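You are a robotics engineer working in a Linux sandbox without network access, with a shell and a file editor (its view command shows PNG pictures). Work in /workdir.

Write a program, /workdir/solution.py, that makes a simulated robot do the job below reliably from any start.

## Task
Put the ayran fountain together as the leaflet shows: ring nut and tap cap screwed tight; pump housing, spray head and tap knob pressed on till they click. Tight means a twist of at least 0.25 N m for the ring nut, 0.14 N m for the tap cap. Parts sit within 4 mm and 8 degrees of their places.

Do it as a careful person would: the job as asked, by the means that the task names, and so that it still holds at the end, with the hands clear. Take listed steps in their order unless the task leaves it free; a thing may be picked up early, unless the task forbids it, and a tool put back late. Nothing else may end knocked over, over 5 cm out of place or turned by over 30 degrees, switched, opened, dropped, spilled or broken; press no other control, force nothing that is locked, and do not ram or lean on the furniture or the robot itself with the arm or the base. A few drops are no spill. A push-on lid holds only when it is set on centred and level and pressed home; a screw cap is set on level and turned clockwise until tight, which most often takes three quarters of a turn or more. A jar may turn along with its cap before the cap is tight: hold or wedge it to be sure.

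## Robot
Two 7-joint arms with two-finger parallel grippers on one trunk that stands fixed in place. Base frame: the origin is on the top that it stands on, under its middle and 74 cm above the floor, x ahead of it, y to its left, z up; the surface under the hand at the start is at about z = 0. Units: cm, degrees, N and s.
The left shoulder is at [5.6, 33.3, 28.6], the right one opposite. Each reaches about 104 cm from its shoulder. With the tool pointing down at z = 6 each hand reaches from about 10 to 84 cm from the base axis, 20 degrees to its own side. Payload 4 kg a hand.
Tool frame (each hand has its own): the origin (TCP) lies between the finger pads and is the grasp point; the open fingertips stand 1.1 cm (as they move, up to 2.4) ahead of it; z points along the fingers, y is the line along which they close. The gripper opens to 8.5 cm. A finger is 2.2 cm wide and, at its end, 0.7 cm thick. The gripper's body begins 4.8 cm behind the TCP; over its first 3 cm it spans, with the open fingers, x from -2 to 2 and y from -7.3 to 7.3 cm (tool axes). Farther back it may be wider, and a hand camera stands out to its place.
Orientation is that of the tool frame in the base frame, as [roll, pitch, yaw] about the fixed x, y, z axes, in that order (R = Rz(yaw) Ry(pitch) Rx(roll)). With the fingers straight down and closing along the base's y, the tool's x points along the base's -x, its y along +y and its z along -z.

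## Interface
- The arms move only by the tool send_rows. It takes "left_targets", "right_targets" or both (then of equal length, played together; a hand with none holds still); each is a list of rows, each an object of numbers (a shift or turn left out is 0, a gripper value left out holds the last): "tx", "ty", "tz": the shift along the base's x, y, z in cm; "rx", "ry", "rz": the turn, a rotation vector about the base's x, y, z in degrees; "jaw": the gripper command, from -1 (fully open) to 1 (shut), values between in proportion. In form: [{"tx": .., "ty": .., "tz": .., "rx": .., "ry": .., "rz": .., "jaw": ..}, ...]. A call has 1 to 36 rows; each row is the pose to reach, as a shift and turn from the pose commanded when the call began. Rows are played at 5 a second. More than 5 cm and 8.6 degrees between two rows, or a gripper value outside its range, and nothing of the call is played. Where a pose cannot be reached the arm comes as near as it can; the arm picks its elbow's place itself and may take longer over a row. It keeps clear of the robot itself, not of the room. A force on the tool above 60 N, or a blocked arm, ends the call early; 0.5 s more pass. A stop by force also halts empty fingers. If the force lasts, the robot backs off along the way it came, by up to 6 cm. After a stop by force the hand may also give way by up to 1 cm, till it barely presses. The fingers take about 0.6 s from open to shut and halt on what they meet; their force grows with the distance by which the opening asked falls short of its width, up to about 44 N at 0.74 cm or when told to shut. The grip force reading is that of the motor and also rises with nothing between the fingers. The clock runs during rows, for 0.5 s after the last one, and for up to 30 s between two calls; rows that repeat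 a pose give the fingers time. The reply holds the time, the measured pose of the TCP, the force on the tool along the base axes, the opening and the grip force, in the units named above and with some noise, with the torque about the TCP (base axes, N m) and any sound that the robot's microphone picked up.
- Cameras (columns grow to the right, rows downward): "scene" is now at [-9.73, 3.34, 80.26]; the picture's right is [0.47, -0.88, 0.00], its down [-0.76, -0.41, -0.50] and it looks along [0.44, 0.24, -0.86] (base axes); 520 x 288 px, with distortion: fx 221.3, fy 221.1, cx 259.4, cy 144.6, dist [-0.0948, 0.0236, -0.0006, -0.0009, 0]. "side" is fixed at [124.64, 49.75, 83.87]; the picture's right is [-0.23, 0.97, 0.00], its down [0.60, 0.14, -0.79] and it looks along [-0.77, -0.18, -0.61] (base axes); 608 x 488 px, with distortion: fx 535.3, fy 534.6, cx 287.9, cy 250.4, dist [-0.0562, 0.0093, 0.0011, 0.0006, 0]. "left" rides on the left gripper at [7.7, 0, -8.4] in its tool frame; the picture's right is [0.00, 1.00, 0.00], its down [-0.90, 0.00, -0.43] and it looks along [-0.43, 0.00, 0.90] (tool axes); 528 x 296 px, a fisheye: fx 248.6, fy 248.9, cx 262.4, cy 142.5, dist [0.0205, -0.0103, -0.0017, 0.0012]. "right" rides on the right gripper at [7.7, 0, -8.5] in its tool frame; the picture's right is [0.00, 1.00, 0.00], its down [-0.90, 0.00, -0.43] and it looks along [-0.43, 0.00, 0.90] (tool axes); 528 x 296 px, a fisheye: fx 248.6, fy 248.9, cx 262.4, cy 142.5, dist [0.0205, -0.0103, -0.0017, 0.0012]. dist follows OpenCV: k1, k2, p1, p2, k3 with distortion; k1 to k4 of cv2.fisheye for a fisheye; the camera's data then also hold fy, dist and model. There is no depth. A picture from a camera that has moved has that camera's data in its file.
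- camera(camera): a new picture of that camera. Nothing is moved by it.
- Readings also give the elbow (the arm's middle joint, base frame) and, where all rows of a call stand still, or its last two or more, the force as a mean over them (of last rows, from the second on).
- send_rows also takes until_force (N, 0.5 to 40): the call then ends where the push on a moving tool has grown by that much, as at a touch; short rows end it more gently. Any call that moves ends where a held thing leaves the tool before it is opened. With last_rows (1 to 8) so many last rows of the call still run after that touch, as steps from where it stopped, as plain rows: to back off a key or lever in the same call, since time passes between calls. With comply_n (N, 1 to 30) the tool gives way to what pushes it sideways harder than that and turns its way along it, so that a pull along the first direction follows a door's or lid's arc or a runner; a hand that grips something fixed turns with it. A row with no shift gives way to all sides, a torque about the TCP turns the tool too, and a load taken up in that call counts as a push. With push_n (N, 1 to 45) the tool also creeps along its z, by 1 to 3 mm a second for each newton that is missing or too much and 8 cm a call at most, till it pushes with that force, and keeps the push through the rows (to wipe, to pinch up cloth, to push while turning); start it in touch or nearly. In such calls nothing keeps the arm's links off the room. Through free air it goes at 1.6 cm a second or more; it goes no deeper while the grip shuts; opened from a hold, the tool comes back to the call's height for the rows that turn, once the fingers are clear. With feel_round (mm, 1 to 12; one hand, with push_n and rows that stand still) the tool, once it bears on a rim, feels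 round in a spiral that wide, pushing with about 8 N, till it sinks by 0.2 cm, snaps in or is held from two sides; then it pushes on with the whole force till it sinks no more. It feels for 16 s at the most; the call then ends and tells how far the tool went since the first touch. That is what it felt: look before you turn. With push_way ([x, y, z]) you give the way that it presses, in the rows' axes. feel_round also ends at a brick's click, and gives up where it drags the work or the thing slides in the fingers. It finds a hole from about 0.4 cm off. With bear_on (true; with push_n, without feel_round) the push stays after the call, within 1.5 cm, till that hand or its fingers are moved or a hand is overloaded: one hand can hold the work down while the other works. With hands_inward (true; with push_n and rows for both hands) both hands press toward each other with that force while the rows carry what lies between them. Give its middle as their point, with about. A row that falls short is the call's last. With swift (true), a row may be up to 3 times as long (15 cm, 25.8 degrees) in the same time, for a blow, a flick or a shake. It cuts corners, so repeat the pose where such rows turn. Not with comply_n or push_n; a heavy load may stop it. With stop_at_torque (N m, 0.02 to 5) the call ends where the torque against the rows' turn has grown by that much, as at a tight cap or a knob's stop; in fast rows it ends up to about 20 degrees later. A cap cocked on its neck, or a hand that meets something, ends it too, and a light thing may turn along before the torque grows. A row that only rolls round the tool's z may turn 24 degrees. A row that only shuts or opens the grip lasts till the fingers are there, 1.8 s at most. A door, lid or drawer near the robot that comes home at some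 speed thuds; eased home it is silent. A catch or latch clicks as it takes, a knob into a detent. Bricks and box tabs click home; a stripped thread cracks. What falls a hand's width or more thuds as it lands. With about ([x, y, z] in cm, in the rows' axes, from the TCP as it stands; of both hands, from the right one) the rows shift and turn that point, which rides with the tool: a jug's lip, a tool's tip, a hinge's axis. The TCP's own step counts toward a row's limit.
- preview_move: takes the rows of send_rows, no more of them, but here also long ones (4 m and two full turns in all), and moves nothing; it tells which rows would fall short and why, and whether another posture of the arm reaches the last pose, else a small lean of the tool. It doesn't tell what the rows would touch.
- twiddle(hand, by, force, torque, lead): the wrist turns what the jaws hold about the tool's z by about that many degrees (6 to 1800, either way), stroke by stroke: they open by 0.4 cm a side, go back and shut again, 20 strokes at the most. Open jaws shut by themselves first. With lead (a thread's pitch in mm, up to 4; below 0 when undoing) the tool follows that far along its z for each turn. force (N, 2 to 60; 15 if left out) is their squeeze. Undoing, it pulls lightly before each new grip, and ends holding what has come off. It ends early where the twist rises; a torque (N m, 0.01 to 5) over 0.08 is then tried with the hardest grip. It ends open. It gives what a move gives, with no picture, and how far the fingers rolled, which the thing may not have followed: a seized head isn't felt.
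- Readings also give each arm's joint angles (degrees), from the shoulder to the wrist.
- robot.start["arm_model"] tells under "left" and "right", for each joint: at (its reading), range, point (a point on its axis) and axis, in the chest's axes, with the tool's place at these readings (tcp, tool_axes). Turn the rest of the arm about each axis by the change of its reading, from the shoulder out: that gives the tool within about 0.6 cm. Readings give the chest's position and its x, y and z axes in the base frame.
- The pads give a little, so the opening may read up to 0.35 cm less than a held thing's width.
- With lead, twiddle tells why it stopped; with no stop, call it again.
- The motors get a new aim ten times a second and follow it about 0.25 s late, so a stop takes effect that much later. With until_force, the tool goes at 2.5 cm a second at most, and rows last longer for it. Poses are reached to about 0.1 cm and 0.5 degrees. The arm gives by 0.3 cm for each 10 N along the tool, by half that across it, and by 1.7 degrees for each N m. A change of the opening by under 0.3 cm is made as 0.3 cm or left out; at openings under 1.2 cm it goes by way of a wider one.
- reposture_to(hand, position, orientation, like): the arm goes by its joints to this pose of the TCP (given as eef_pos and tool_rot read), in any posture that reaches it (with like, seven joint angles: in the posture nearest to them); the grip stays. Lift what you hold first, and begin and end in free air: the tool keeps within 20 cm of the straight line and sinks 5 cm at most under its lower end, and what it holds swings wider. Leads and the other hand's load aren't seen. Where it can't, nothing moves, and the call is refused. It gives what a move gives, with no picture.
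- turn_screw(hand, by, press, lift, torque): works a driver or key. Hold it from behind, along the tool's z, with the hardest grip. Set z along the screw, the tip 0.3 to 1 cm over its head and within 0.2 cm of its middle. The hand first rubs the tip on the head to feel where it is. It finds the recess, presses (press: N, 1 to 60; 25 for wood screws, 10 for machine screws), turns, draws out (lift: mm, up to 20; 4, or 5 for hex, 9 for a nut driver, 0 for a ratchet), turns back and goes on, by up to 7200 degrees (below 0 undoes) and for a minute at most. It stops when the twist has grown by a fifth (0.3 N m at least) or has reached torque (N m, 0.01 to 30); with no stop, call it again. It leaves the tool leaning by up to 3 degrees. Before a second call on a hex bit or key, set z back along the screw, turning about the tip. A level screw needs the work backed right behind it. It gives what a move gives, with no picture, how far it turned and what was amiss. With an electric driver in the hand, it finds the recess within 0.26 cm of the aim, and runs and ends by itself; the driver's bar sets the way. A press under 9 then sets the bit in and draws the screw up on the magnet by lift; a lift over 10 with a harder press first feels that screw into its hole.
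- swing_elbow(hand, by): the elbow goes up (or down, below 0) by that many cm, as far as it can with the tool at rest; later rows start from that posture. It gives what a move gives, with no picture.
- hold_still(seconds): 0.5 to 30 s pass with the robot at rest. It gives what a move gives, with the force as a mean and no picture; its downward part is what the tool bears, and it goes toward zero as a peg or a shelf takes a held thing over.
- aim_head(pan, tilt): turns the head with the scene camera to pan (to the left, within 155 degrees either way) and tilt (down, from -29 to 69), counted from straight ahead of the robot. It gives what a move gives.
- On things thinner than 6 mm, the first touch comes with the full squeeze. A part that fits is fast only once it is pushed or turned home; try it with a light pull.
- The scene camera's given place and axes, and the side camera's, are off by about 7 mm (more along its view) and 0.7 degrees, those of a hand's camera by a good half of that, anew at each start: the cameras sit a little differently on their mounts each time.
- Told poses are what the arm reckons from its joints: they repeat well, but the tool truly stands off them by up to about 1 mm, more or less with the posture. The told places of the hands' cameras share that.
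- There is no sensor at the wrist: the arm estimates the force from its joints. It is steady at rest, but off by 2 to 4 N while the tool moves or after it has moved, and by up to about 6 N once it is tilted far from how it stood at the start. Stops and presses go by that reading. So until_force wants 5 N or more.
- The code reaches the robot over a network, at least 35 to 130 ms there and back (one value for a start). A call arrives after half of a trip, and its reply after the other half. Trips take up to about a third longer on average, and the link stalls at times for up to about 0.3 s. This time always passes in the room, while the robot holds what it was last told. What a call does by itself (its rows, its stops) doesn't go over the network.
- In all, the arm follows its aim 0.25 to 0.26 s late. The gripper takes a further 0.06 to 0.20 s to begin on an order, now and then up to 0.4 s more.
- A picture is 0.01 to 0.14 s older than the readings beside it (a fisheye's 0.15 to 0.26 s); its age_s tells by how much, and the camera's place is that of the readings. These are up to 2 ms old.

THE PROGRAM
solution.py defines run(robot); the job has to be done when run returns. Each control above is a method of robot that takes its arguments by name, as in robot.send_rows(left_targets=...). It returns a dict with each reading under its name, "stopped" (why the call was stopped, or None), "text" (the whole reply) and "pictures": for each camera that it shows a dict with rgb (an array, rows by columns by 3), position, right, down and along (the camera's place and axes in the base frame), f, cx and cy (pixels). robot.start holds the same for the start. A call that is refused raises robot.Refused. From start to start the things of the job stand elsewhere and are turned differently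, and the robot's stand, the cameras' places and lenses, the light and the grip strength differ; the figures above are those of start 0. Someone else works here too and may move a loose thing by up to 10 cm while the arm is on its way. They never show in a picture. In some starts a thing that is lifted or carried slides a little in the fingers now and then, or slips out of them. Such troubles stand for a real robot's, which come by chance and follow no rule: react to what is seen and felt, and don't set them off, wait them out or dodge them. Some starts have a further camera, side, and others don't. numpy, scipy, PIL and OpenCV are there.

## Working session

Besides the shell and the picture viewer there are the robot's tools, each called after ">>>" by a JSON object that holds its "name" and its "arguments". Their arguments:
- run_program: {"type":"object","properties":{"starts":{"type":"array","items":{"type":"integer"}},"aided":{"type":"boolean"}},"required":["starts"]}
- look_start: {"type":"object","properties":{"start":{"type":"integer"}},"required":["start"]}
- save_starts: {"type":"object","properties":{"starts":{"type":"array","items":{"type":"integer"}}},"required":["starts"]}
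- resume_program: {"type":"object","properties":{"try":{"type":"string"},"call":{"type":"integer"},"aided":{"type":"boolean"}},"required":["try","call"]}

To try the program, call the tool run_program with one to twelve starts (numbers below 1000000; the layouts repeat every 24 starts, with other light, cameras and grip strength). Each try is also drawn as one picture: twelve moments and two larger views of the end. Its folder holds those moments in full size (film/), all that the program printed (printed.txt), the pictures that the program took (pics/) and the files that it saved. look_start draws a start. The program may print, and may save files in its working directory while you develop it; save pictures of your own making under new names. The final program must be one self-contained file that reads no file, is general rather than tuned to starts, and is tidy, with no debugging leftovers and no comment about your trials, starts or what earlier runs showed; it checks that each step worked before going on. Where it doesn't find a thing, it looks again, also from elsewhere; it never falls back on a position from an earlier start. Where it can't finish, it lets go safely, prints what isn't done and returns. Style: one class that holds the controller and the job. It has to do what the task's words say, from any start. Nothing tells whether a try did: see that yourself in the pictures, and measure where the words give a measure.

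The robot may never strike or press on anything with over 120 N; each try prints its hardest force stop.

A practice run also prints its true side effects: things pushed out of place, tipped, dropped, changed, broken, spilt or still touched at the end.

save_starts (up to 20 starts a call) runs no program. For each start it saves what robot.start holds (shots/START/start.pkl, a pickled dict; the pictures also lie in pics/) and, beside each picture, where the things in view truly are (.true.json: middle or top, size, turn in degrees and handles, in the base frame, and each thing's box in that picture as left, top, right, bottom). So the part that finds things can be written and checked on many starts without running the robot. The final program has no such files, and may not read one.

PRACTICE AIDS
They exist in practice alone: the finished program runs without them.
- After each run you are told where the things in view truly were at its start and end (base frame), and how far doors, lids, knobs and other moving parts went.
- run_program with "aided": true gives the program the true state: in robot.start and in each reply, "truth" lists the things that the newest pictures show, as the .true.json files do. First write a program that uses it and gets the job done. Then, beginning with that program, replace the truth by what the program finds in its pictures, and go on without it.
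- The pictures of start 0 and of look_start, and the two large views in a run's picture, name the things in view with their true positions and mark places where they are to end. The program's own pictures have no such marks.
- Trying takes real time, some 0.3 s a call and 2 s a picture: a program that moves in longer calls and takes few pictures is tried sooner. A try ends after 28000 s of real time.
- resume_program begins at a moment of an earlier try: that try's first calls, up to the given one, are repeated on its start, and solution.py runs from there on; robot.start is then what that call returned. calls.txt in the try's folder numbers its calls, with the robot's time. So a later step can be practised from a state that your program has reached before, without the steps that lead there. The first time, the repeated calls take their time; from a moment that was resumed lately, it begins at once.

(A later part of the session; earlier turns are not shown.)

View /workdir/tmp/m.png

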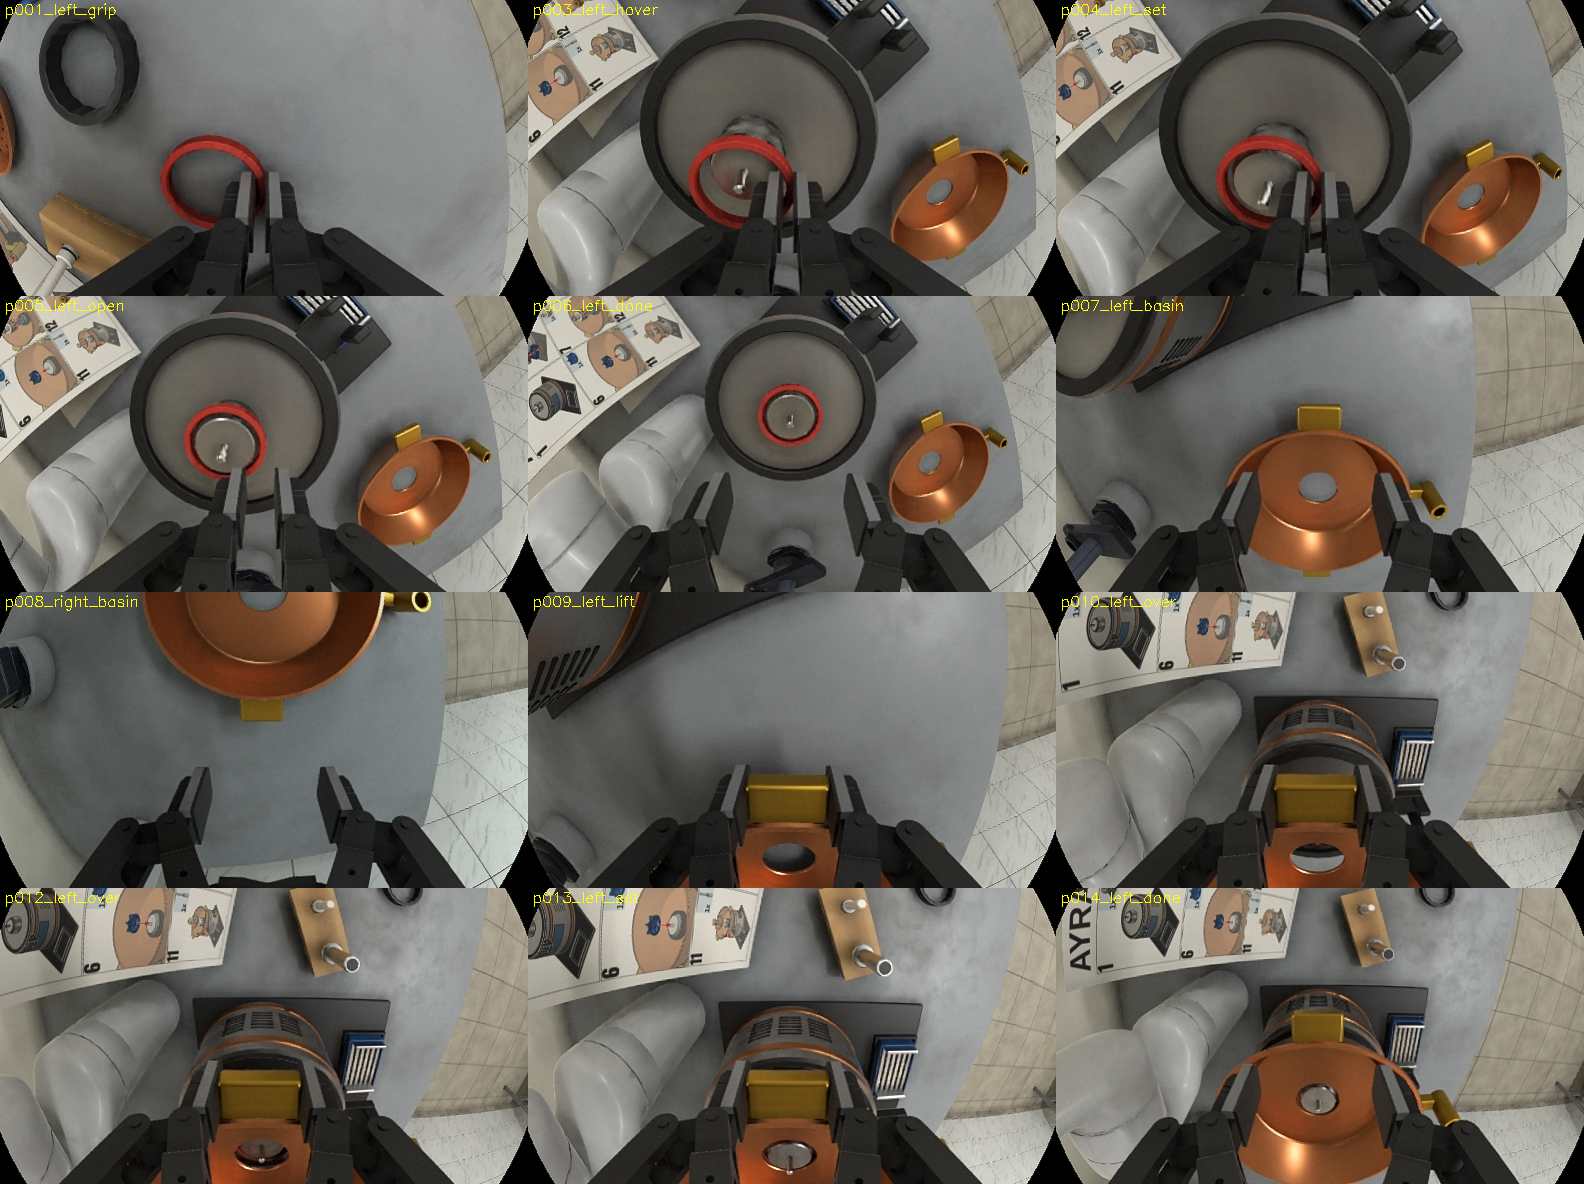

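```bash
cd /workdir && ls && ls dev tmp runs && cat dev/base.py && cat dev/x1.py
```

```text
dev
pics
runs
shots
solution.py
start0
tmp
dev:
ba.py
base.py
cam.py
meas.py
x1.py

runs:
003_start0
004_start7
005_start7
006_start7
007_start7
008_start7

tmp:
L0.png
L1.png
L10.png
L11.png
L12.png
L13.png
L14.png
L15.png
L16.png
L17.png
L18.png
L19.png
L2.png
L20.png
L21.png
L22.png
L23.png
L3.png
L4.png
L5.png
L6.png
L7.png
L8.png
L9.png
a.py
all.txt
b.py
c.py
d.py
l.py
left.png
m.png
m0.png
m1.png
m2.png
mont.py
pm.py
right.png
scene.png
side.png
xr.npy
import numpy as np, cv2, json, pickle
np.set_printoptions(suppress=True)
from scipy.spatial.transform import Rotation as Rot

def down(yaw=0.0, pitch=0.0):
    """fingers down; yaw 0: camera on the robot's side looking ahead."""
    return Rot.from_euler('ZY', [yaw, pitch], degrees=True) * Rot.from_euler('xyz', [180, 0, 180], degrees=True)

class Base:
    def __init__(self, robot):
        self.robot = robot
        self.r = robot.start
        self.truth = {}
        self.n = 0
        self.note(robot.start)
    def note(self, r):
        if 'left_eef_pos' in r: self.r = r
        t = r.get('truth')
        if t:
            for x in (t['things'] if isinstance(t, dict) else t): self.truth[x['name']] = x
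        for l in r['text'].split('\n'):
            if l != 'taken' and (':' not in l or l.split(':')[0] not in r or 'sound' in l or 'reach' in l): print('   >', l)
        return r
    def pos(self, h): return np.array(self.r[h + '_eef_pos'], float)
    def rot(self, h): return Rot.from_euler('xyz', self.r[h + '_tool_rot'], degrees=True)
    def ang(self, h):
        a = (self.rot(h) * down().inv()).as_euler('ZYX', degrees=True)
        p = self.pos(h); q7 = self.r[h + '_joint angles'][6]
        az = np.degrees(np.arctan2(p[1] - (33 if h == 'left' else -33), p[0] - 6))
        guess = az - 180 + (-q7 if h == 'left' else q7)
        a[0] += 360 * np.round((guess - a[0]) / 360)
        return a
    def plan(self, h, p=None, yaw=None, pitch=None, roll=0):
        p0 = self.pos(h); a0 = self.ang(h)
        p1 = p0 if p is None else np.array(p, float)
        a1 = np.array([a0[0] if yaw is None else yaw, a0[1] if pitch is None else pitch, roll])
        return p0, a0, p1, a1
    def move(self, h, p=None, yaw=None, pitch=0, jaw=None, step=4.0, turn=8.0, hold=0, roll=0, **kw):
        p0, a0, p1, a1 = self.plan(h, p, yaw, pitch, roll)
        n = int(max(1, np.ceil(np.linalg.norm(p1 - p0) / step), np.ceil(np.linalg.norm(a1 - a0) / turn)))
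        k = int(max(np.ceil(n / 32), np.ceil(np.linalg.norm(a1 - a0) / 170))); m = int(np.ceil(n / k))
        O = lambda s: Rot.from_euler('ZYX', a0 + (a1 - a0) * s, degrees=True)
        for j in range(k):
            rows = []
            for i in list(range(1, m + 1)) + [m] * (hold if j == k - 1 else 0):
                w = (O((j + i / m) / k) * O(j / k).inv()).as_rotvec(degrees=True)
                row = dict(zip(('tx', 'ty', 'tz', 'rx', 'ry', 'rz'), map(float, np.r_[(p1 - p0) * i / m / k, w])))
                if jaw is not None: row['jaw'] = float(jaw)
                rows.append(row)
            r = self.note(self.robot.send_rows(**{h + '_targets': rows}, **kw))
            if r['stopped']:
                break
        return r
    def jaw(self, h, v, n=3):
        return self.note(self.robot.send_rows(**{h + '_targets': [{'jaw': float(v)}] * n}))
    def look(self, cam, tag=''):
        r = self.note(self.robot.camera(camera=cam))
        p = dict(r['pictures'][cam]); self.n += 1
        if cam in ('left', 'right'):
            p['tcp'] = self.pos(cam); p['rpy'] = self.r[cam + '_tool_rot']; p['width'] = self.r[cam + '_width']; p['q'] = self.r[cam + '_joint angles']
        p['truth'] = dict(self.truth)
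        pickle.dump(p, open(f'p{self.n:03d}_{cam}_{tag}.pkl', 'wb'))
        return p
    def view(self, h, target, dist, yaw, pitch=0, tag='', minz=0, up=0):
        R = down(yaw, pitch)
        along = Rot.from_euler('y', up, degrees=True).apply([-0.43, 0, 0.903])
        p = np.array(target) - R.apply(along) * dist - R.apply([7.7, 0, -8.4])
        if p[2] < minz: p = p - R.apply(along) * (minz - p[2]) / -R.apply(along)[2]
        self.move(h, p, yaw, pitch, hold=2)
        return self.look(h, tag)
    def show(self, h, tag=''):
        r = self.r
        print(tag, h, 't', r['clock'], r[h + '_eef_pos'], np.round(self.ang(h), 1), 'F', r[h + '_contact_force'], 'T', r[h + '_ft_torque'], 'w', r[h + '_width'], 'g', r[h + '_grip_force'], 'q7', r[h + '_joint angles'][6], (r['stopped'] or '')[:90])

def tip(w): return 1.1 + np.sqrt(5.75**2 - (3.7 - (8.53 - w) / 2)**2) - 4.4
def J(w): return 1 - 2 * w / 8.5
def U(a): return np.array([np.cos(np.radians(a)), np.sin(np.radians(a)), 0])
Z = np.array([0, 0, 1.0])
def both(b, pl, pr, dyaw=0, jaw=None, step=2.0, **kw):
    dl, dr = np.array(pl) - b.pos('left'), np.array(pr) - b.pos('right')
    n = int(max(1, np.ceil(max(np.linalg.norm(dl), np.linalg.norm(dr)) / step), np.ceil(abs(dyaw) / 4)))
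    mk = lambda d: [dict(zip(('tx', 'ty', 'tz', 'rz'), map(float, np.r_[d, dyaw] * i / n)), **({} if jaw is None else {'jaw': jaw})) for i in range(1, n + 1)]
    return b.note(b.robot.send_rows(left_targets=mk(dl), right_targets=mk(dr), **kw))
def fine(b, h, p, yaw, pitch=0, n=3):
    for i in range(n):
        e = np.array(p) - b.pos(h); a = b.ang(h) - [yaw, pitch, 0]
        print('      fine', e.round(2), a.round(1))
        if np.abs(e).max() < 0.025 and np.abs(a).max() < 0.15: return
        b.move(h, p, yaw, pitch, hold=1)
    print('      fine', (np.array(p) - b.pos(h)).round(2), (b.ang(h) - [yaw, pitch, 0]).round(1))
def shift(b, h, d, step=1.0, hold=0, jaw=None, **kw):
    d = np.array(d, float); n = int(min(36 - hold, max(1, np.ceil(np.linalg.norm(d) / step))))
    rows = [dict(zip(('tx', 'ty', 'tz'), map(float, d * i / n)), **({} if jaw is None else {'jaw': jaw})) for i in list(range(1, n + 1)) + [n] * hold]
    return b.note(b.robot.send_rows(**{h + '_targets': rows}, **kw))
def tr(b, n):
    t = b.truth[n]; print('   truth', n, t['centre'], t['yaw'], t['tilt'], t['foot_top_z']); return t
AX = np.array([23.085, 27.413, 0]); FA = 7.0
def run(robot):
    b = Base(robot); h = 'left'
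    c = np.array([38.73, 46.0, 0]); yaw = -130
    shift(b, h, Z * 3)
    g = c + U(yaw + 90) * 2.545 + Z * (0.3 + 2.42)
    b.move(h, g + Z * 2, yaw, hold=1, jaw=J(2.0)); shift(b, h, g - b.pos(h), 0.5, 1)
    b.jaw(h, 1, 4); b.show(h, 'grip'); b.look(h, 'grip'); tr(b, 'basin gasket')
    rel = b.pos(h) - c
    b.move(h, g + Z * 3, yaw, step=1); b.show(h, 'up');  b.look(h, 'up'); tr(b, 'basin gasket')
    b.move(h, g + Z * 22, yaw, step=2); b.show(h, 'up')
    p = AX + Z * 16.8 + rel
    b.move(h, p + Z * 4, yaw, hold=1); shift(b, h, p + Z - b.pos(h), hold=1); b.look(h, 'hover'); tr(b, 'basin gasket')
    shift(b, h, p - Z * 1.0 - b.pos(h), step=0.1, until_force=5); b.show(h, f'set {p.round(2)}'); b.look(h, 'set'); tr(b, 'basin gasket')
    b.jaw(h, J(1.5)); shift(b, h, Z * 4);  b.look(h, 'open'); tr(b, 'basin gasket')
    p = AX + Z * (14.3 + tip(5.0))
    b.move(h, p + Z * 5, yaw, jaw=J(5.0), hold=2); shift(b, h, p + Z * 1.2 - b.pos(h), step=0.5, until_force=6); shift(b, h, -Z * 2, step=0.1, until_force=6); b.show(h, f'feel {p.round(2)}')
    shift(b, h, Z * 10, 2, jaw=J(6)); b.look(h, 'done'); tr(b, 'basin gasket')
    # basin
    B = np.array([34.22, -1.39, 0]); a = -12.1
    gl, gr = B + U(a + 90) * 11.9 + Z * (3.6 + tip(4)), B + U(a - 90) * 11.9 + Z * (3.6 + tip(4))
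    b.move('right', gr + Z * 12, a - 90, jaw=J(6)); b.move(h, gl + Z * 22, a - 90, jaw=J(6)); b.move(h, gl + Z * 12, a - 90)
    b.look(h, 'basin'); b.look('right', 'basin'); b.show(h); b.show('right')
    both(b, gl + Z * 3, gr + Z * 3); both(b, gl, gr, step=0.5, until_force=7); b.show(h); b.show('right')
    b.note(robot.send_rows(left_targets=[{'jaw': 1}] * 4, right_targets=[{'jaw': 1}] * 4)); b.show(h, 'grip'); b.show('right')
    def carry(d, dyaw=0, step=1.5, **kw):
        n = int(min(36, max(1, np.ceil(np.linalg.norm(d) / step), abs(dyaw) / 3)))
        rows = [dict(zip(('tx', 'ty', 'tz', 'rz'), map(float, np.r_[d, dyaw] * i / n))) for i in range(1, n + 1)]
        b.note(robot.send_rows(left_targets=rows, right_targets=rows, about=list(map(float, (b.pos('left') - b.pos('right')) / 2)), **kw)); b.show(h, 'carry'); b.show('right')
    mid = lambda: (b.pos('left') + b.pos('right')) / 2
    rel = mid() - B
    carry(Z * 2, step=0.5); b.look(h, 'lift'); tr(b, 'copper basin')
    carry(Z * 18.5)
    carry(AX + rel + Z * 20.5 - mid(), FA - a); b.look(h, 'over'); b.look('side'); tr(b, 'copper basin')
    carry(AX + rel + Z * 17.8 - mid(), step=0.7, until_force=8); b.look(h, 'over'); tr(b, 'copper basin')
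    carry(AX + rel + Z * 13.8 - mid(), step=0.12, until_force=8); b.look(h, 'set'); tr(b, 'copper basin'); print(mid() - rel)
    b.note(robot.send_rows(left_targets=[{'jaw': J(6)}] * 4, right_targets=[{'jaw': J(6)}] * 4))
    carry(Z * 8); b.look(h, 'done'); tr(b, 'copper basin'); tr(b, 'basin gasket')
    b.move('right', [40, -10, 32], -120)
```

```bash
cd /workdir && cat dev/cam.py && cat dev/ba.py && cat dev/meas.py && cat tmp/pm.py && cat runs/008_start7/calls.txt | cut -c1-160 | tail -50
```

```text
import numpy as np, cv2, json
class Cam:
    def __init__(s, p):
        s.rgb = p.get('rgb'); s.p = np.array(p['position'], float)
        s.R = np.array([p['right'], p['down'], p['along']], float)
        s.f = np.array([p['f'], p.get('fy', p['f'])]); s.c = np.array([p['cx'], p['cy']]); s.k = np.array(p['dist'], float); s.fish = p.get('model') == 'fisheye'
    def project(s, P):
        q = (np.asarray(P, float) - s.p) @ s.R.T
        if s.fish:
            r = np.hypot(q[..., 0], q[..., 1]) + 1e-9; t = np.arctan2(r, q[..., 2]); t2 = t * t
            d = t * (1 + t2 * (s.k[0] + t2 * (s.k[1] + t2 * (s.k[2] + t2 * s.k[3]))))
            return q[..., :2] * (d / r)[..., None] * s.f + s.c
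        x = q[..., 0] / q[..., 2]; y = q[..., 1] / q[..., 2]; r2 = x * x + y * y; k = s.k
        g = 1 + r2 * (k[0] + r2 * (k[1] + r2 * k[4]))
        return np.stack([x * g + 2 * k[2] * x * y + k[3] * (r2 + 2 * x * x), y * g + k[2] * (r2 + 2 * y * y) + 2 * k[3] * x * y], -1) * s.f + s.c
    def ray(s, uv):
        m = (np.asarray(uv, float) - s.c) / s.f; d = np.hypot(m[..., 0], m[..., 1]) + 1e-9; t = d.copy()
        for _ in range(8):
            t2 = t * t; t = d / (1 + t2 * (s.k[0] + t2 * (s.k[1] + t2 * (s.k[2] + t2 * s.k[3]))))
        return np.concatenate([m * (np.sin(t) / d)[..., None], np.cos(t)[..., None]], -1) @ s.R
    def plane(s, o, u, v, w, h, res):
        a, b = np.meshgrid(np.arange(-w / 2, w / 2, res), np.arange(-h / 2, h / 2, res))
        m = s.project(np.array(o) + a[..., None] * np.array(u) + b[..., None] * np.array(v)).astype(np.float32)
        return cv2.remap(s.rgb, m[..., 0], m[..., 1], cv2.INTER_CUBIC)
def load(f):
    p = json.load(open(f[:-4] + '.json')); p['rgb'] = cv2.imread(f)[..., ::-1].copy(); return Cam(p)
import sys; sys.path.insert(0,'/workdir/dev')
from cam import *
import pickle, glob, itertools
from scipy.spatial.transform import Rotation as Rot
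from scipy.optimize import least_squares
def get(run,n):
    f=glob.glob(f'/workdir/runs/{run}_*/p{int(n):03d}_*.pkl')[0]
    p=pickle.load(open(f,'rb')); c=Cam(p); c.d=p; c.name=f.split('/')[-1][:-4]; return c
def corrected(c,x):
    import copy; d=copy.copy(c); d.p=c.p+c.R.T@x[:3]; d.R=Rot.from_rotvec(x[3:6],degrees=True).as_matrix().T@c.R; return d
def feats(c):
    g=cv2.cvtColor(c.rgb,cv2.COLOR_RGB2GRAY); g=cv2.resize(g,None,fx=2,fy=2,interpolation=cv2.INTER_CUBIC)
    m=np.full(g.shape,255,np.uint8); m[350:]=0; m[350:,390:660]=255; m[560:]=0
    k,d=cv2.SIFT_create(contrastThreshold=0.015,enable_precise_upscale=True).detectAndCompute(g,m)
    return (np.array([a.pt for a in k])+0.5)/2-0.5, d
def calibrate(cams,verbose=True):
    F=[feats(c) for c in cams]; M=[]
    bf=cv2.BFMatcher()
    for i,j in itertools.combinations(range(len(cams)),2):
        if np.linalg.norm(cams[i].p-cams[j].p)<3: continue
        m=[(a.queryIdx,a.trainIdx) for a,b in bf.knnMatch(F[i][1],F[j][1],k=2) if a.distance<0.7*b.distance]
        if len(m)<8: continue
        m=np.array(m); ri=cams[i].ray(F[i][0][m[:,0]])@cams[i].R.T; rj=cams[j].ray(F[j][0][m[:,1]])@cams[j].R.T
        M.append((i,j,ri,rj))
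    def res(x,M):
        C=[corrected(c,x) for c in cams]; o=[]
        for i,j,ri,rj in M:
            a=ri@C[i].R; b=rj@C[j].R; t=C[j].p-C[i].p; t/=np.linalg.norm(t)
            e=np.cross(a,b)@t/np.sqrt((np.cross(a,t)**2).sum(1)+(np.cross(b,t)**2).sum(1))
            o.append(e*248)
        return np.concatenate(o+[x/3])
    x=np.zeros(6)
    for s in (3,1,0.4):
        r=least_squares(res,x,args=(M,),loss='cauchy',f_scale=s); x=r.x
    e=r.fun
    if verbose: print('n',len(e),'inl',(abs(e)<1).sum(),'med',np.median(abs(e[abs(e)<2])),'x',x.round(3),'sd',(0.3*np.sqrt(np.diag(np.linalg.inv(r.jac.T@r.jac)))).round(3))
    return x
if __name__=='__main__':
    calibrate([get('004',n) for n in range(2,7)])
    calibrate([get('004',n) for n in range(2,18)])
    calibrate([get('004',n) for n in range(18,38)])
    calibrate([get('004',n) for n in range(2,38)])
    calibrate([get('004',n) for n in range(38,44)])
    for n in (2,5,20,31,39):
        c=get('004',n); R=Rot.from_euler('xyz',c.d['rpy'],degrees=True); print(R.inv().apply(c.p-c.d['tcp']).round(3),R.inv().apply(c.R).round(4).tolist())
    for i in range(0,24,3):
        s=pickle.load(open(f'/workdir/shots/{i}/start.pkl','rb'))
        for h in('left','right'):
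            c=Cam(s['pictures'][h]); R=Rot.from_euler('xyz',s[h+'_tool_rot'],degrees=True); print(i,h,R.inv().apply(c.p-s[h+'_eef_pos']).round(2),R.inv().apply(c.R[2]).round(3),c.f,c.c,c.k)
from ba import *
from scipy.ndimage import map_coordinates
XL=np.array([0.24,-0.008,-0.096,0.088,-0.457,-0.188])
def top(c,o,z,w=10,res=0.02,yaw=0):
    a=np.radians(yaw); f=np.array([np.cos(a),np.sin(a),0]); l=np.array([-f[1],f[0],0])
    im=c.plane([o[0],o[1],z],f,-l,w,w,res)
    im=np.ascontiguousarray(im[...,::-1]); n=im.shape[0]
    return im
def grid(im,w,res,step=1,col=(0,255,0)):
    n=im.shape[0]; m=im.shape[1]; o=im.copy()
    for k in np.arange(-int(w/2),int(w/2)+1,step):
        for l in np.arange(-int(w/2),int(w/2)+1,step):
            cv2.circle(o,(int(round(m/2+k/res)),int(round(n/2+l/res))),2 if (k==0 or l==0) else 1,col,-1)
    return o
def circ(o,r,z,n=72):
    t=np.linspace(0,2*np.pi,n,endpoint=False); return np.c_[o[0]+r*np.cos(t),o[1]+r*np.sin(t),np.full(n,z)]
def crop(c,P,half,sc,curves=(),gain=1):
    u=c.project(np.array(P,float)); x0,y0=u[0]-half,u[1]-half
    M=np.array([[sc,0,-x0*sc],[0,sc,-y0*sc]]); im=cv2.warpAffine(c.rgb[...,::-1].copy(),M,(int(2*half*sc),)*2,flags=cv2.INTER_CUBIC)
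    if gain!=1: im=(255*(im/255.)**(1/gain)).astype(np.uint8)
    for k,Q in enumerate(curves):
        for q in (c.project(Q)-[x0,y0])*sc: cv2.circle(im,(int(round(q[0]*4)),int(round(q[1]*4))),4,[(0,255,0),(255,0,255),(0,255,255),(255,255,0),(0,0,255)][k%5],-1,cv2.LINE_AA,2)
    return im
def save(ims,cols,f='/workdir/tmp/m.png'):
    ims=list(ims); H=max(i.shape[0] for i in ims); W=max(i.shape[1] for i in ims)
    ims=[cv2.copyMakeBorder(i,0,H-i.shape[0],0,W-i.shape[1],0) for i in ims]
    while len(ims)%cols: ims.append(np.zeros_like(ims[0]))
    cv2.imwrite(f,np.vstack([np.hstack(ims[r:r+cols]) for r in range(0,len(ims),cols)]))
def edges(c,P,T,k):
    u=c.project(P); t=c.project(P+T*0.01)-u; t/=np.linalg.norm(t,axis=1)[:,None]; n=np.c_[t[:,1],-t[:,0]]
    s=np.arange(-k-1,k+1.01,0.25); q=u[:,None]+n[:,None]*s[:,None]
    im=cv2.GaussianBlur(c.rgb.astype(np.float32),(0,0),0.5)
    v=cv2.remap(im,q[...,0].astype(np.float32),q[...,1].astype(np.float32),cv2.INTER_CUBIC)
    g=np.linalg.norm(v[:,4:]-v[:,:-4],axis=2); s=s[2:-2]; j=g[:,1:-1].argmax(1)+1; i=np.arange(len(P))
    a,b,d=g[i,j-1],g[i,j],g[i,j+1]; off=s[j]+0.25*np.clip(0.5*(a-d)/(a-2*b+d-1e-6),-1,1)
    ok=(b>=a)&(b>=d)&(b>6)&(u[:,0]>3)&(u[:,0]<524)&(u[:,1]>3)&(u[:,1]<292)
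    return u+n*off[:,None],n,ok*np.minimum(b,40)/40
def fitcircle(C,x,ks=(3,2,1.5,1.5),fix=()):
    x=np.array(x,float); t=np.linspace(0,2*np.pi,90,endpoint=False); T=np.c_[-np.sin(t),np.cos(t),0*t]; x0=x.copy(); w0=np.zeros(4); w0[list(fix)]=1000
    for k in ks:
        E=[edges(c,circ(x,x[2],x[3],90),T,k) for c in C]
        f=lambda x:np.concatenate([((c.project(circ(x,x[2],x[3],90))-e[0])*e[1]).sum(1)*e[2] for c,e in zip(C,E)]+[(x-x0)*w0])
        r=least_squares(f,x,loss='cauchy',f_scale=0.3); x=r.x
    w=np.concatenate([e[2] for e in E]); return x.round(3), round(float(np.median(abs(r.fun[:-4][w>0]/w[w>0]))),2), round(float((w>0).mean()),2)
import cv2, numpy as np, sys, pickle, glob
# pm.py run cols scale crop(x0,y0,x1,y1|-) numbers...
run, cols, sc, crop = sys.argv[1], int(sys.argv[2]), float(sys.argv[3]), sys.argv[4]
ims=[]
for n in sys.argv[5:]:
    f=glob.glob(f'/workdir/runs/{run}_*/p{int(n):03d}_*.pkl')[0]
    i=pickle.load(open(f,'rb'))['rgb'][...,::-1].copy()
    if crop!='-':
        x0,y0,x1,y1=map(int,crop.split(',')); i=i[y0:y1,x0:x1]
    i=cv2.resize(i,None,fx=sc,fy=sc,interpolation=cv2.INTER_CUBIC if sc>1 else cv2.INTER_AREA)
    cv2.putText(i,f.split('/')[-1][:-4],(4,14),0,0.5,(0,255,255),1); ims.append(i)
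H=max(i.shape[0] for i in ims); W=max(i.shape[1] for i in ims)
ims=[cv2.copyMakeBorder(i,0,H-i.shape[0],0,W-i.shape[1],0) for i in ims]
while len(ims)%cols: ims.append(np.zeros_like(ims[0]))
cv2.imwrite('/workdir/tmp/m.png',np.vstack([np.hstack(ims[r:r+cols]) for r in range(0,len(ims),cols)]))
57 84.4 s camera
58 86.0 s send_rows
59 87.6 s send_rows
60 89.0 s send_rows
61 89.1 s camera
62 90.7 s send_rows
63 93.2 s send_rows
64 94.3 s send_rows
65 95.3 s send_rows
66 97.1 s send_rows
67 98.7 s send_rows
68 98.8 s camera
69 100.2 s send_rows
70 100.3 s camera
71 102.9 s send_rows
72 105.2 s send_rows
73 106.6 s send_rows
74 106.7 s camera
75 110.5 s send_rows
76 110.5 s camera
77 112.2 s send_rows
78 113.6 s send_rows
79 113.7 s camera
80 114.9 s send_rows
81 117.0 s send_rows
82 118.3 s send_rows
83 119.9 s send_rows
84 120.0 s camera
85 123.2 s send_rows
86 125.1 s send_rows
87 126.5 s send_rows
88 126.5 s camera
89 126.7 s camera
90 128.4 s send_rows
91 130.2 s send_rows
92 132.0 s send_rows
93 133.4 s send_rows
94 133.5 s camera
95 136.7 s send_rows
96 141.7 s send_rows
97 141.8 s camera
98 141.9 s camera
99 143.7 s send_rows
100 143.8 s camera
101 147.3 s send_rows
102 147.3 s camera
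103 148.9 s send_rows
104 150.7 s send_rows
105 151.0 s camera
106 153.5 s send_rows
```

```bash
cd /workdir && ls runs/008_start7 && cat runs/008_start7/printed.txt | cut -c1-220 && cat shots/7/pics/000_scene.true.json | head -c 5000
```

```text
calls.txt
film
film.png
p001_left_grip.pkl
p002_left_up.pkl
p003_left_hover.pkl
p004_left_set.pkl
p005_left_open.pkl
p006_left_done.pkl
p007_left_basin.pkl
p008_right_basin.pkl
p009_left_lift.pkl
p010_left_over.pkl
p011_side_.pkl
p012_left_over.pkl
p013_left_set.pkl
p014_left_done.pkl
pics
printed.txt
solution.py
grip left t 98.7 [40.73, 44.35, 2.69] [-129.8   -0.1    0. ] F [1.4, 0.4, -0.1] T [-0.04, -0.06, -0.07] w 0.65 g 47.1 q7 -16.2 
   truth basin gasket [38.8, 46.0, 0.4] 81.0 0 [0.0, 0.8]
up left t 100.2 [40.71, 44.37, 5.79] [-130.3    0.     0.1] F [1.9, -0.2, -2.6] T [0.04, 0.27, -0.1] w 0.65 g 46.9 q7 -17.3 
   truth basin gasket [38.8, 46.0, 3.5] 80.0 0 [3.1, 3.9]
up left t 102.9 [40.6, 44.35, 24.67] [-129.8   -0.4   -0. ] F [-0.1, -0.2, -1.2] T [0.01, -0.24, -0.17] w 0.65 g 47.1 q7 -26.9 
   truth basin gasket [23.2, 27.3, 18.3] 80.0 0 [17.8, 18.7]
set [25.08 25.76 19.49] left t 110.5 [25.09, 25.72, 19.3] [-130.2    0.2    0. ] F [1.4, 0.1, -0.2] T [-0.17, 0.21, 0.12] w 0.65 g 47.4 q7 -70.1 stopped in row 16 (left hand): the force on the tool changed by as much as 
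   truth basin gasket [23.2, 27.3, 17.0] 80.0 1 [16.6, 17.5]
   truth basin gasket [23.1, 27.4, 16.4] 80.0 2 [15.9, 16.9]
feel [23.08 27.41 16.41] left t 118.3 [23.13, 27.41, 18.79] [-129.8   -0.2   -0.1] F [1.1, 0.3, -0.7] T [0.13, 0.0, -0.02] w 4.99 g 0.2 q7 -66.9 stopped in row 4 (left hand): the force on the tool changed by as much as w
   truth basin gasket [23.1, 27.4, 16.3] 80.0 0 [15.9, 16.7]
 left t 126.5 [36.66, 10.26, 17.9] [-102.1   -0.1    0.4] F [2.2, -0.1, -0.8] T [0.08, 0.18, -0.28] w 6.0 g 0.2 q7 -120.8 
 right t 126.5 [31.77, -13.03, 17.9] [-102.2    0.1   -0.1] F [-1.3, -0.9, 0.4] T [0.07, -0.14, -0.19] w 6.0 g 0.1 q7 48.4 
 left t 130.2 [36.71, 10.27, 5.88] [-102.2   -0.1    0.4] F [2.1, -0.7, -1.0] T [0.05, 0.05, -0.05] w 6.0 g 0.1 q7 -124.7 
 right t 130.2 [31.7, -12.98, 5.89] [-102.2    0.1   -0.2] F [0.2, 0.5, 1.0] T [0.02, 0.07, -0.06] w 6.0 g 0.0 q7 58.1 
grip left t 132.0 [36.72, 10.2, 5.9] [-102.2   -0.2    0.4] F [1.2, -0.3, -1.1] T [0.19, -0.16, -0.17] w 4.01 g 47.8 q7 -124.6 
 right t 132.0 [31.69, -13.0, 5.9] [-102.1    0.1   -0.2] F [-2.0, -0.1, 0.2] T [-0.08, -0.3, -0.07] w 4.01 g 47.7 q7 58.2 
carry left t 133.4 [36.69, 10.23, 7.82] [-102.1   -0.1    0.3] F [2.1, -0.6, -4.9] T [0.13, 0.09, -0.19] w 3.96 g 47.9 q7 -123.8 
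 right t 133.4 [31.73, -13.01, 7.83] [-102.1    0.    -0.2] F [-1.7, 1.0, -3.7] T [-0.29, -0.1, -0.23] w 3.96 g 47.8 q7 57.8 
   truth copper basin [36.9, -1.8, 4.9] 78.0 0 [1.9, 7.9]
carry left t 136.7 [36.67, 10.26, 26.31] [-102.1    0.1    0.2] F [1.2, -1.4, -3.6] T [0.35, 0.32, -0.2] w 3.96 g 47.2 q7 -118.5 
 right t 136.7 [31.69, -13.0, 26.31] [-102.1   -0.2   -0.1] F [-0.9, 0.8, -3.3] T [-0.25, -0.22, 0.15] w 3.96 g 47.9 q7 43.0 
carry left t 141.7 [21.67, 39.21, 26.47] [-83.2  -0.2   0.2] F [2.2, -1.0, -2.1] T [0.05, 0.27, 0.26] w 3.96 g 47.7 q7 -84.2 
 right t 141.7 [24.56, 15.61, 26.45] [-83.    0.   -0.2] F [-2.1, 1.1, -3.9] T [-0.34, -0.47, -0.23] w 3.96 g 47.7 q7 33.1 
   truth copper basin [25.8, 27.8, 23.5] 97.0 0 [20.5, 26.6]
carry left t 143.7 [21.66, 39.13, 23.61] [-83.2  -0.3   0.3] F [0.7, 0.2, -2.7] T [-0.14, -0.29, 0.06] w 3.96 g 47.4 q7 -83.4 
 right t 143.7 [24.5, 15.56, 23.71] [-83.1   0.1   0.1] F [-1.3, 0.7, -3.5] T [-0.02, 0.11, -0.14] w 3.96 g 48.2 q7 33.1 
   truth copper basin [25.8, 27.8, 20.8] 97.0 0 [17.7, 23.9]
carry left t 147.3 [21.65, 39.2, 22.39] [-83.3  -0.1   0.2] F [0.3, 0.9, -3.6] T [-0.47, -0.15, -0.14] w 3.96 g 47.7 q7 -83.0 stopped in row 14 (left hand): the force on the tool changed by as much as was asked; the 
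 right t 147.3 [24.49, 15.59, 22.46] [-83.2   0.2   0.2] F [-0.5, 0.8, -2.8] T [0.15, 0.05, -0.12] w 3.96 g 47.6 q7 33.0 stopped in row 14 (left hand): the force on the tool changed by as much as was asked; the 
   truth copper basin [25.8, 27.8, 19.5] 97.0 0 [16.4, 22.6]
[23.085 27.405 16.525]
carry left t 150.7 [21.62, 39.22, 30.46] [-83.3  -0.1   0.3] F [0.6, -0.2, -0.9] T [0.08, -0.06, -0.04] w 6.0 g 0.0 q7 -84.3 
 right t 150.7 [24.49, 15.57, 30.47] [-83.2   0.2   0.2] F [-1.0, 0.1, -0.3] T [-0.07, -0.16, -0.05] w 6.0 g 0.0 q7 31.9 
   truth copper basin [25.8, 27.8, 19.5] 97.0 0 [16.4, 22.6]
   truth basin gasket [23.2, 27.4, 16.1] 80.0 0 [15.7, 16.5]
{"time_s": 0.0, "things": [{"name": "ayran fountain", "centre": [27.6, 27.9, 9.4], "size": [19.0, 28.0, 18.7], "yaw": 97.0, "tilt": 0, "foot_top_z": [0.0, 18.7], "box": [217, 114, 280, 187]}, {"name": "drip tray", "centre": [47.3, 48.6, 1.1], "size": [9.0, 5.6, 2.2], "yaw": 97.0, "tilt": 0, "foot_top_z": [0.0, 2.2], "box": [222, 96, 242, 112]}, {"name": "drip grid", "centre": [47.4, 59.3, 1.0], "size": [8.1, 4.6, 2.0], "yaw": 85.0, "tilt": 0, "foot_top_z": [0.0, 2.0], "box": [206, 90, 224, 104]}, {"name": "basin gasket", "centre": [38.8, 45.9, 0.4], "size": [5.8, 5.8, 0.8], "yaw": 81.0, "tilt": 0, "foot_top_z": [0.0, 0.8], "box": [222, 113, 234, 124]}, {"name": "copper basin", "centre": [36.9, -1.9, 3.0], "size": [25.6, 26.6, 6.0], "yaw": 77.0, "tilt": 0, "foot_top_z": [0.0, 6.0], "box": [292, 136, 351, 187]}, {"name": "impeller", "centre": [39.0, 63.2, 0.9], "size": [3.8, 3.8, 1.7], "yaw": 75.0, "tilt": 0, "foot_top_z": [0.0, 1.7], "box": [195, 102, 203, 109]}, {"name": "riser tube", "centre": [29.2, 44.2, 5.8], "size": [2.6, 2.6, 10.5], "yaw": 115.0, "tilt": 0, "foot_top_z": [0.5, 11.0], "box": [215, 119, 222, 133]},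 {"name": "froth dish", "centre": [27.2, 61.7, 1.7], "size": [9.2, 9.2, 3.4], "yaw": 81.0, "tilt": 0, "foot_top_z": [0.0, 3.4], "box": [179, 115, 197, 130]}, {"name": "tap piston", "centre": [26.9, 49.3, 4.6], "size": [1.4, 1.4, 8.2], "yaw": 115.0, "tilt": 0, "foot_top_z": [0.5, 8.7], "box": [203, 122, 209, 133]}, {"name": "ring nut", "centre": [38.5, 55.3, 0.8], "size": [5.9, 5.9, 1.5], "yaw": 78.0, "tilt": 0, "foot_top_z": [0.0, 1.5], "box": [206, 106, 218, 117]}, {"name": "pump housing", "centre": [38.0, 70.0, 2.6], "size": [5.4, 5.4, 5.2], "yaw": 87.0, "tilt": 0, "foot_top_z": [0.0, 5.3], "box": [183, 94, 194, 107]}, {"name": "spray head", "centre": [30.2, 75.5, 1.4], "size": [4.0, 4.0, 2.7], "yaw": 65.0, "tilt": 0, "foot_top_z": [0.0, 2.7]}, {"name": "tap cap", "centre": [50.8, 69.2, 0.8], "size": [3.3, 3.3, 1.6], "yaw": 115.0, "tilt": 0, "foot_top_z": [0.0, 1.6], "box": [200, 84, 207, 91]}, {"name": "tap knob", "centre": [39.7, 81.1, 1.2], "size": [2.4, 2.4, 2.4], "yaw": 100.0, "tilt": 0, "foot_top_z": [0.0, 2.4]}, {"name": "leaflet", "centre": [8.8, 62.4, 13.3], "size": [42.0, 19.3, 26.5], "yaw": 84.0, "tilt": 0, "foot_top_z": [0.0, 26.5], "box": [86, 99, 192, 197]}, {"name": "drying block", "centre": [28.0, 46.8, 1.4], "size": [11.0, 5.0, 2.7], "yaw": 115.0, "tilt": 0, "foot_top_z": [0.0, 2.7], "box": [201, 127, 227, 139]}]}
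```

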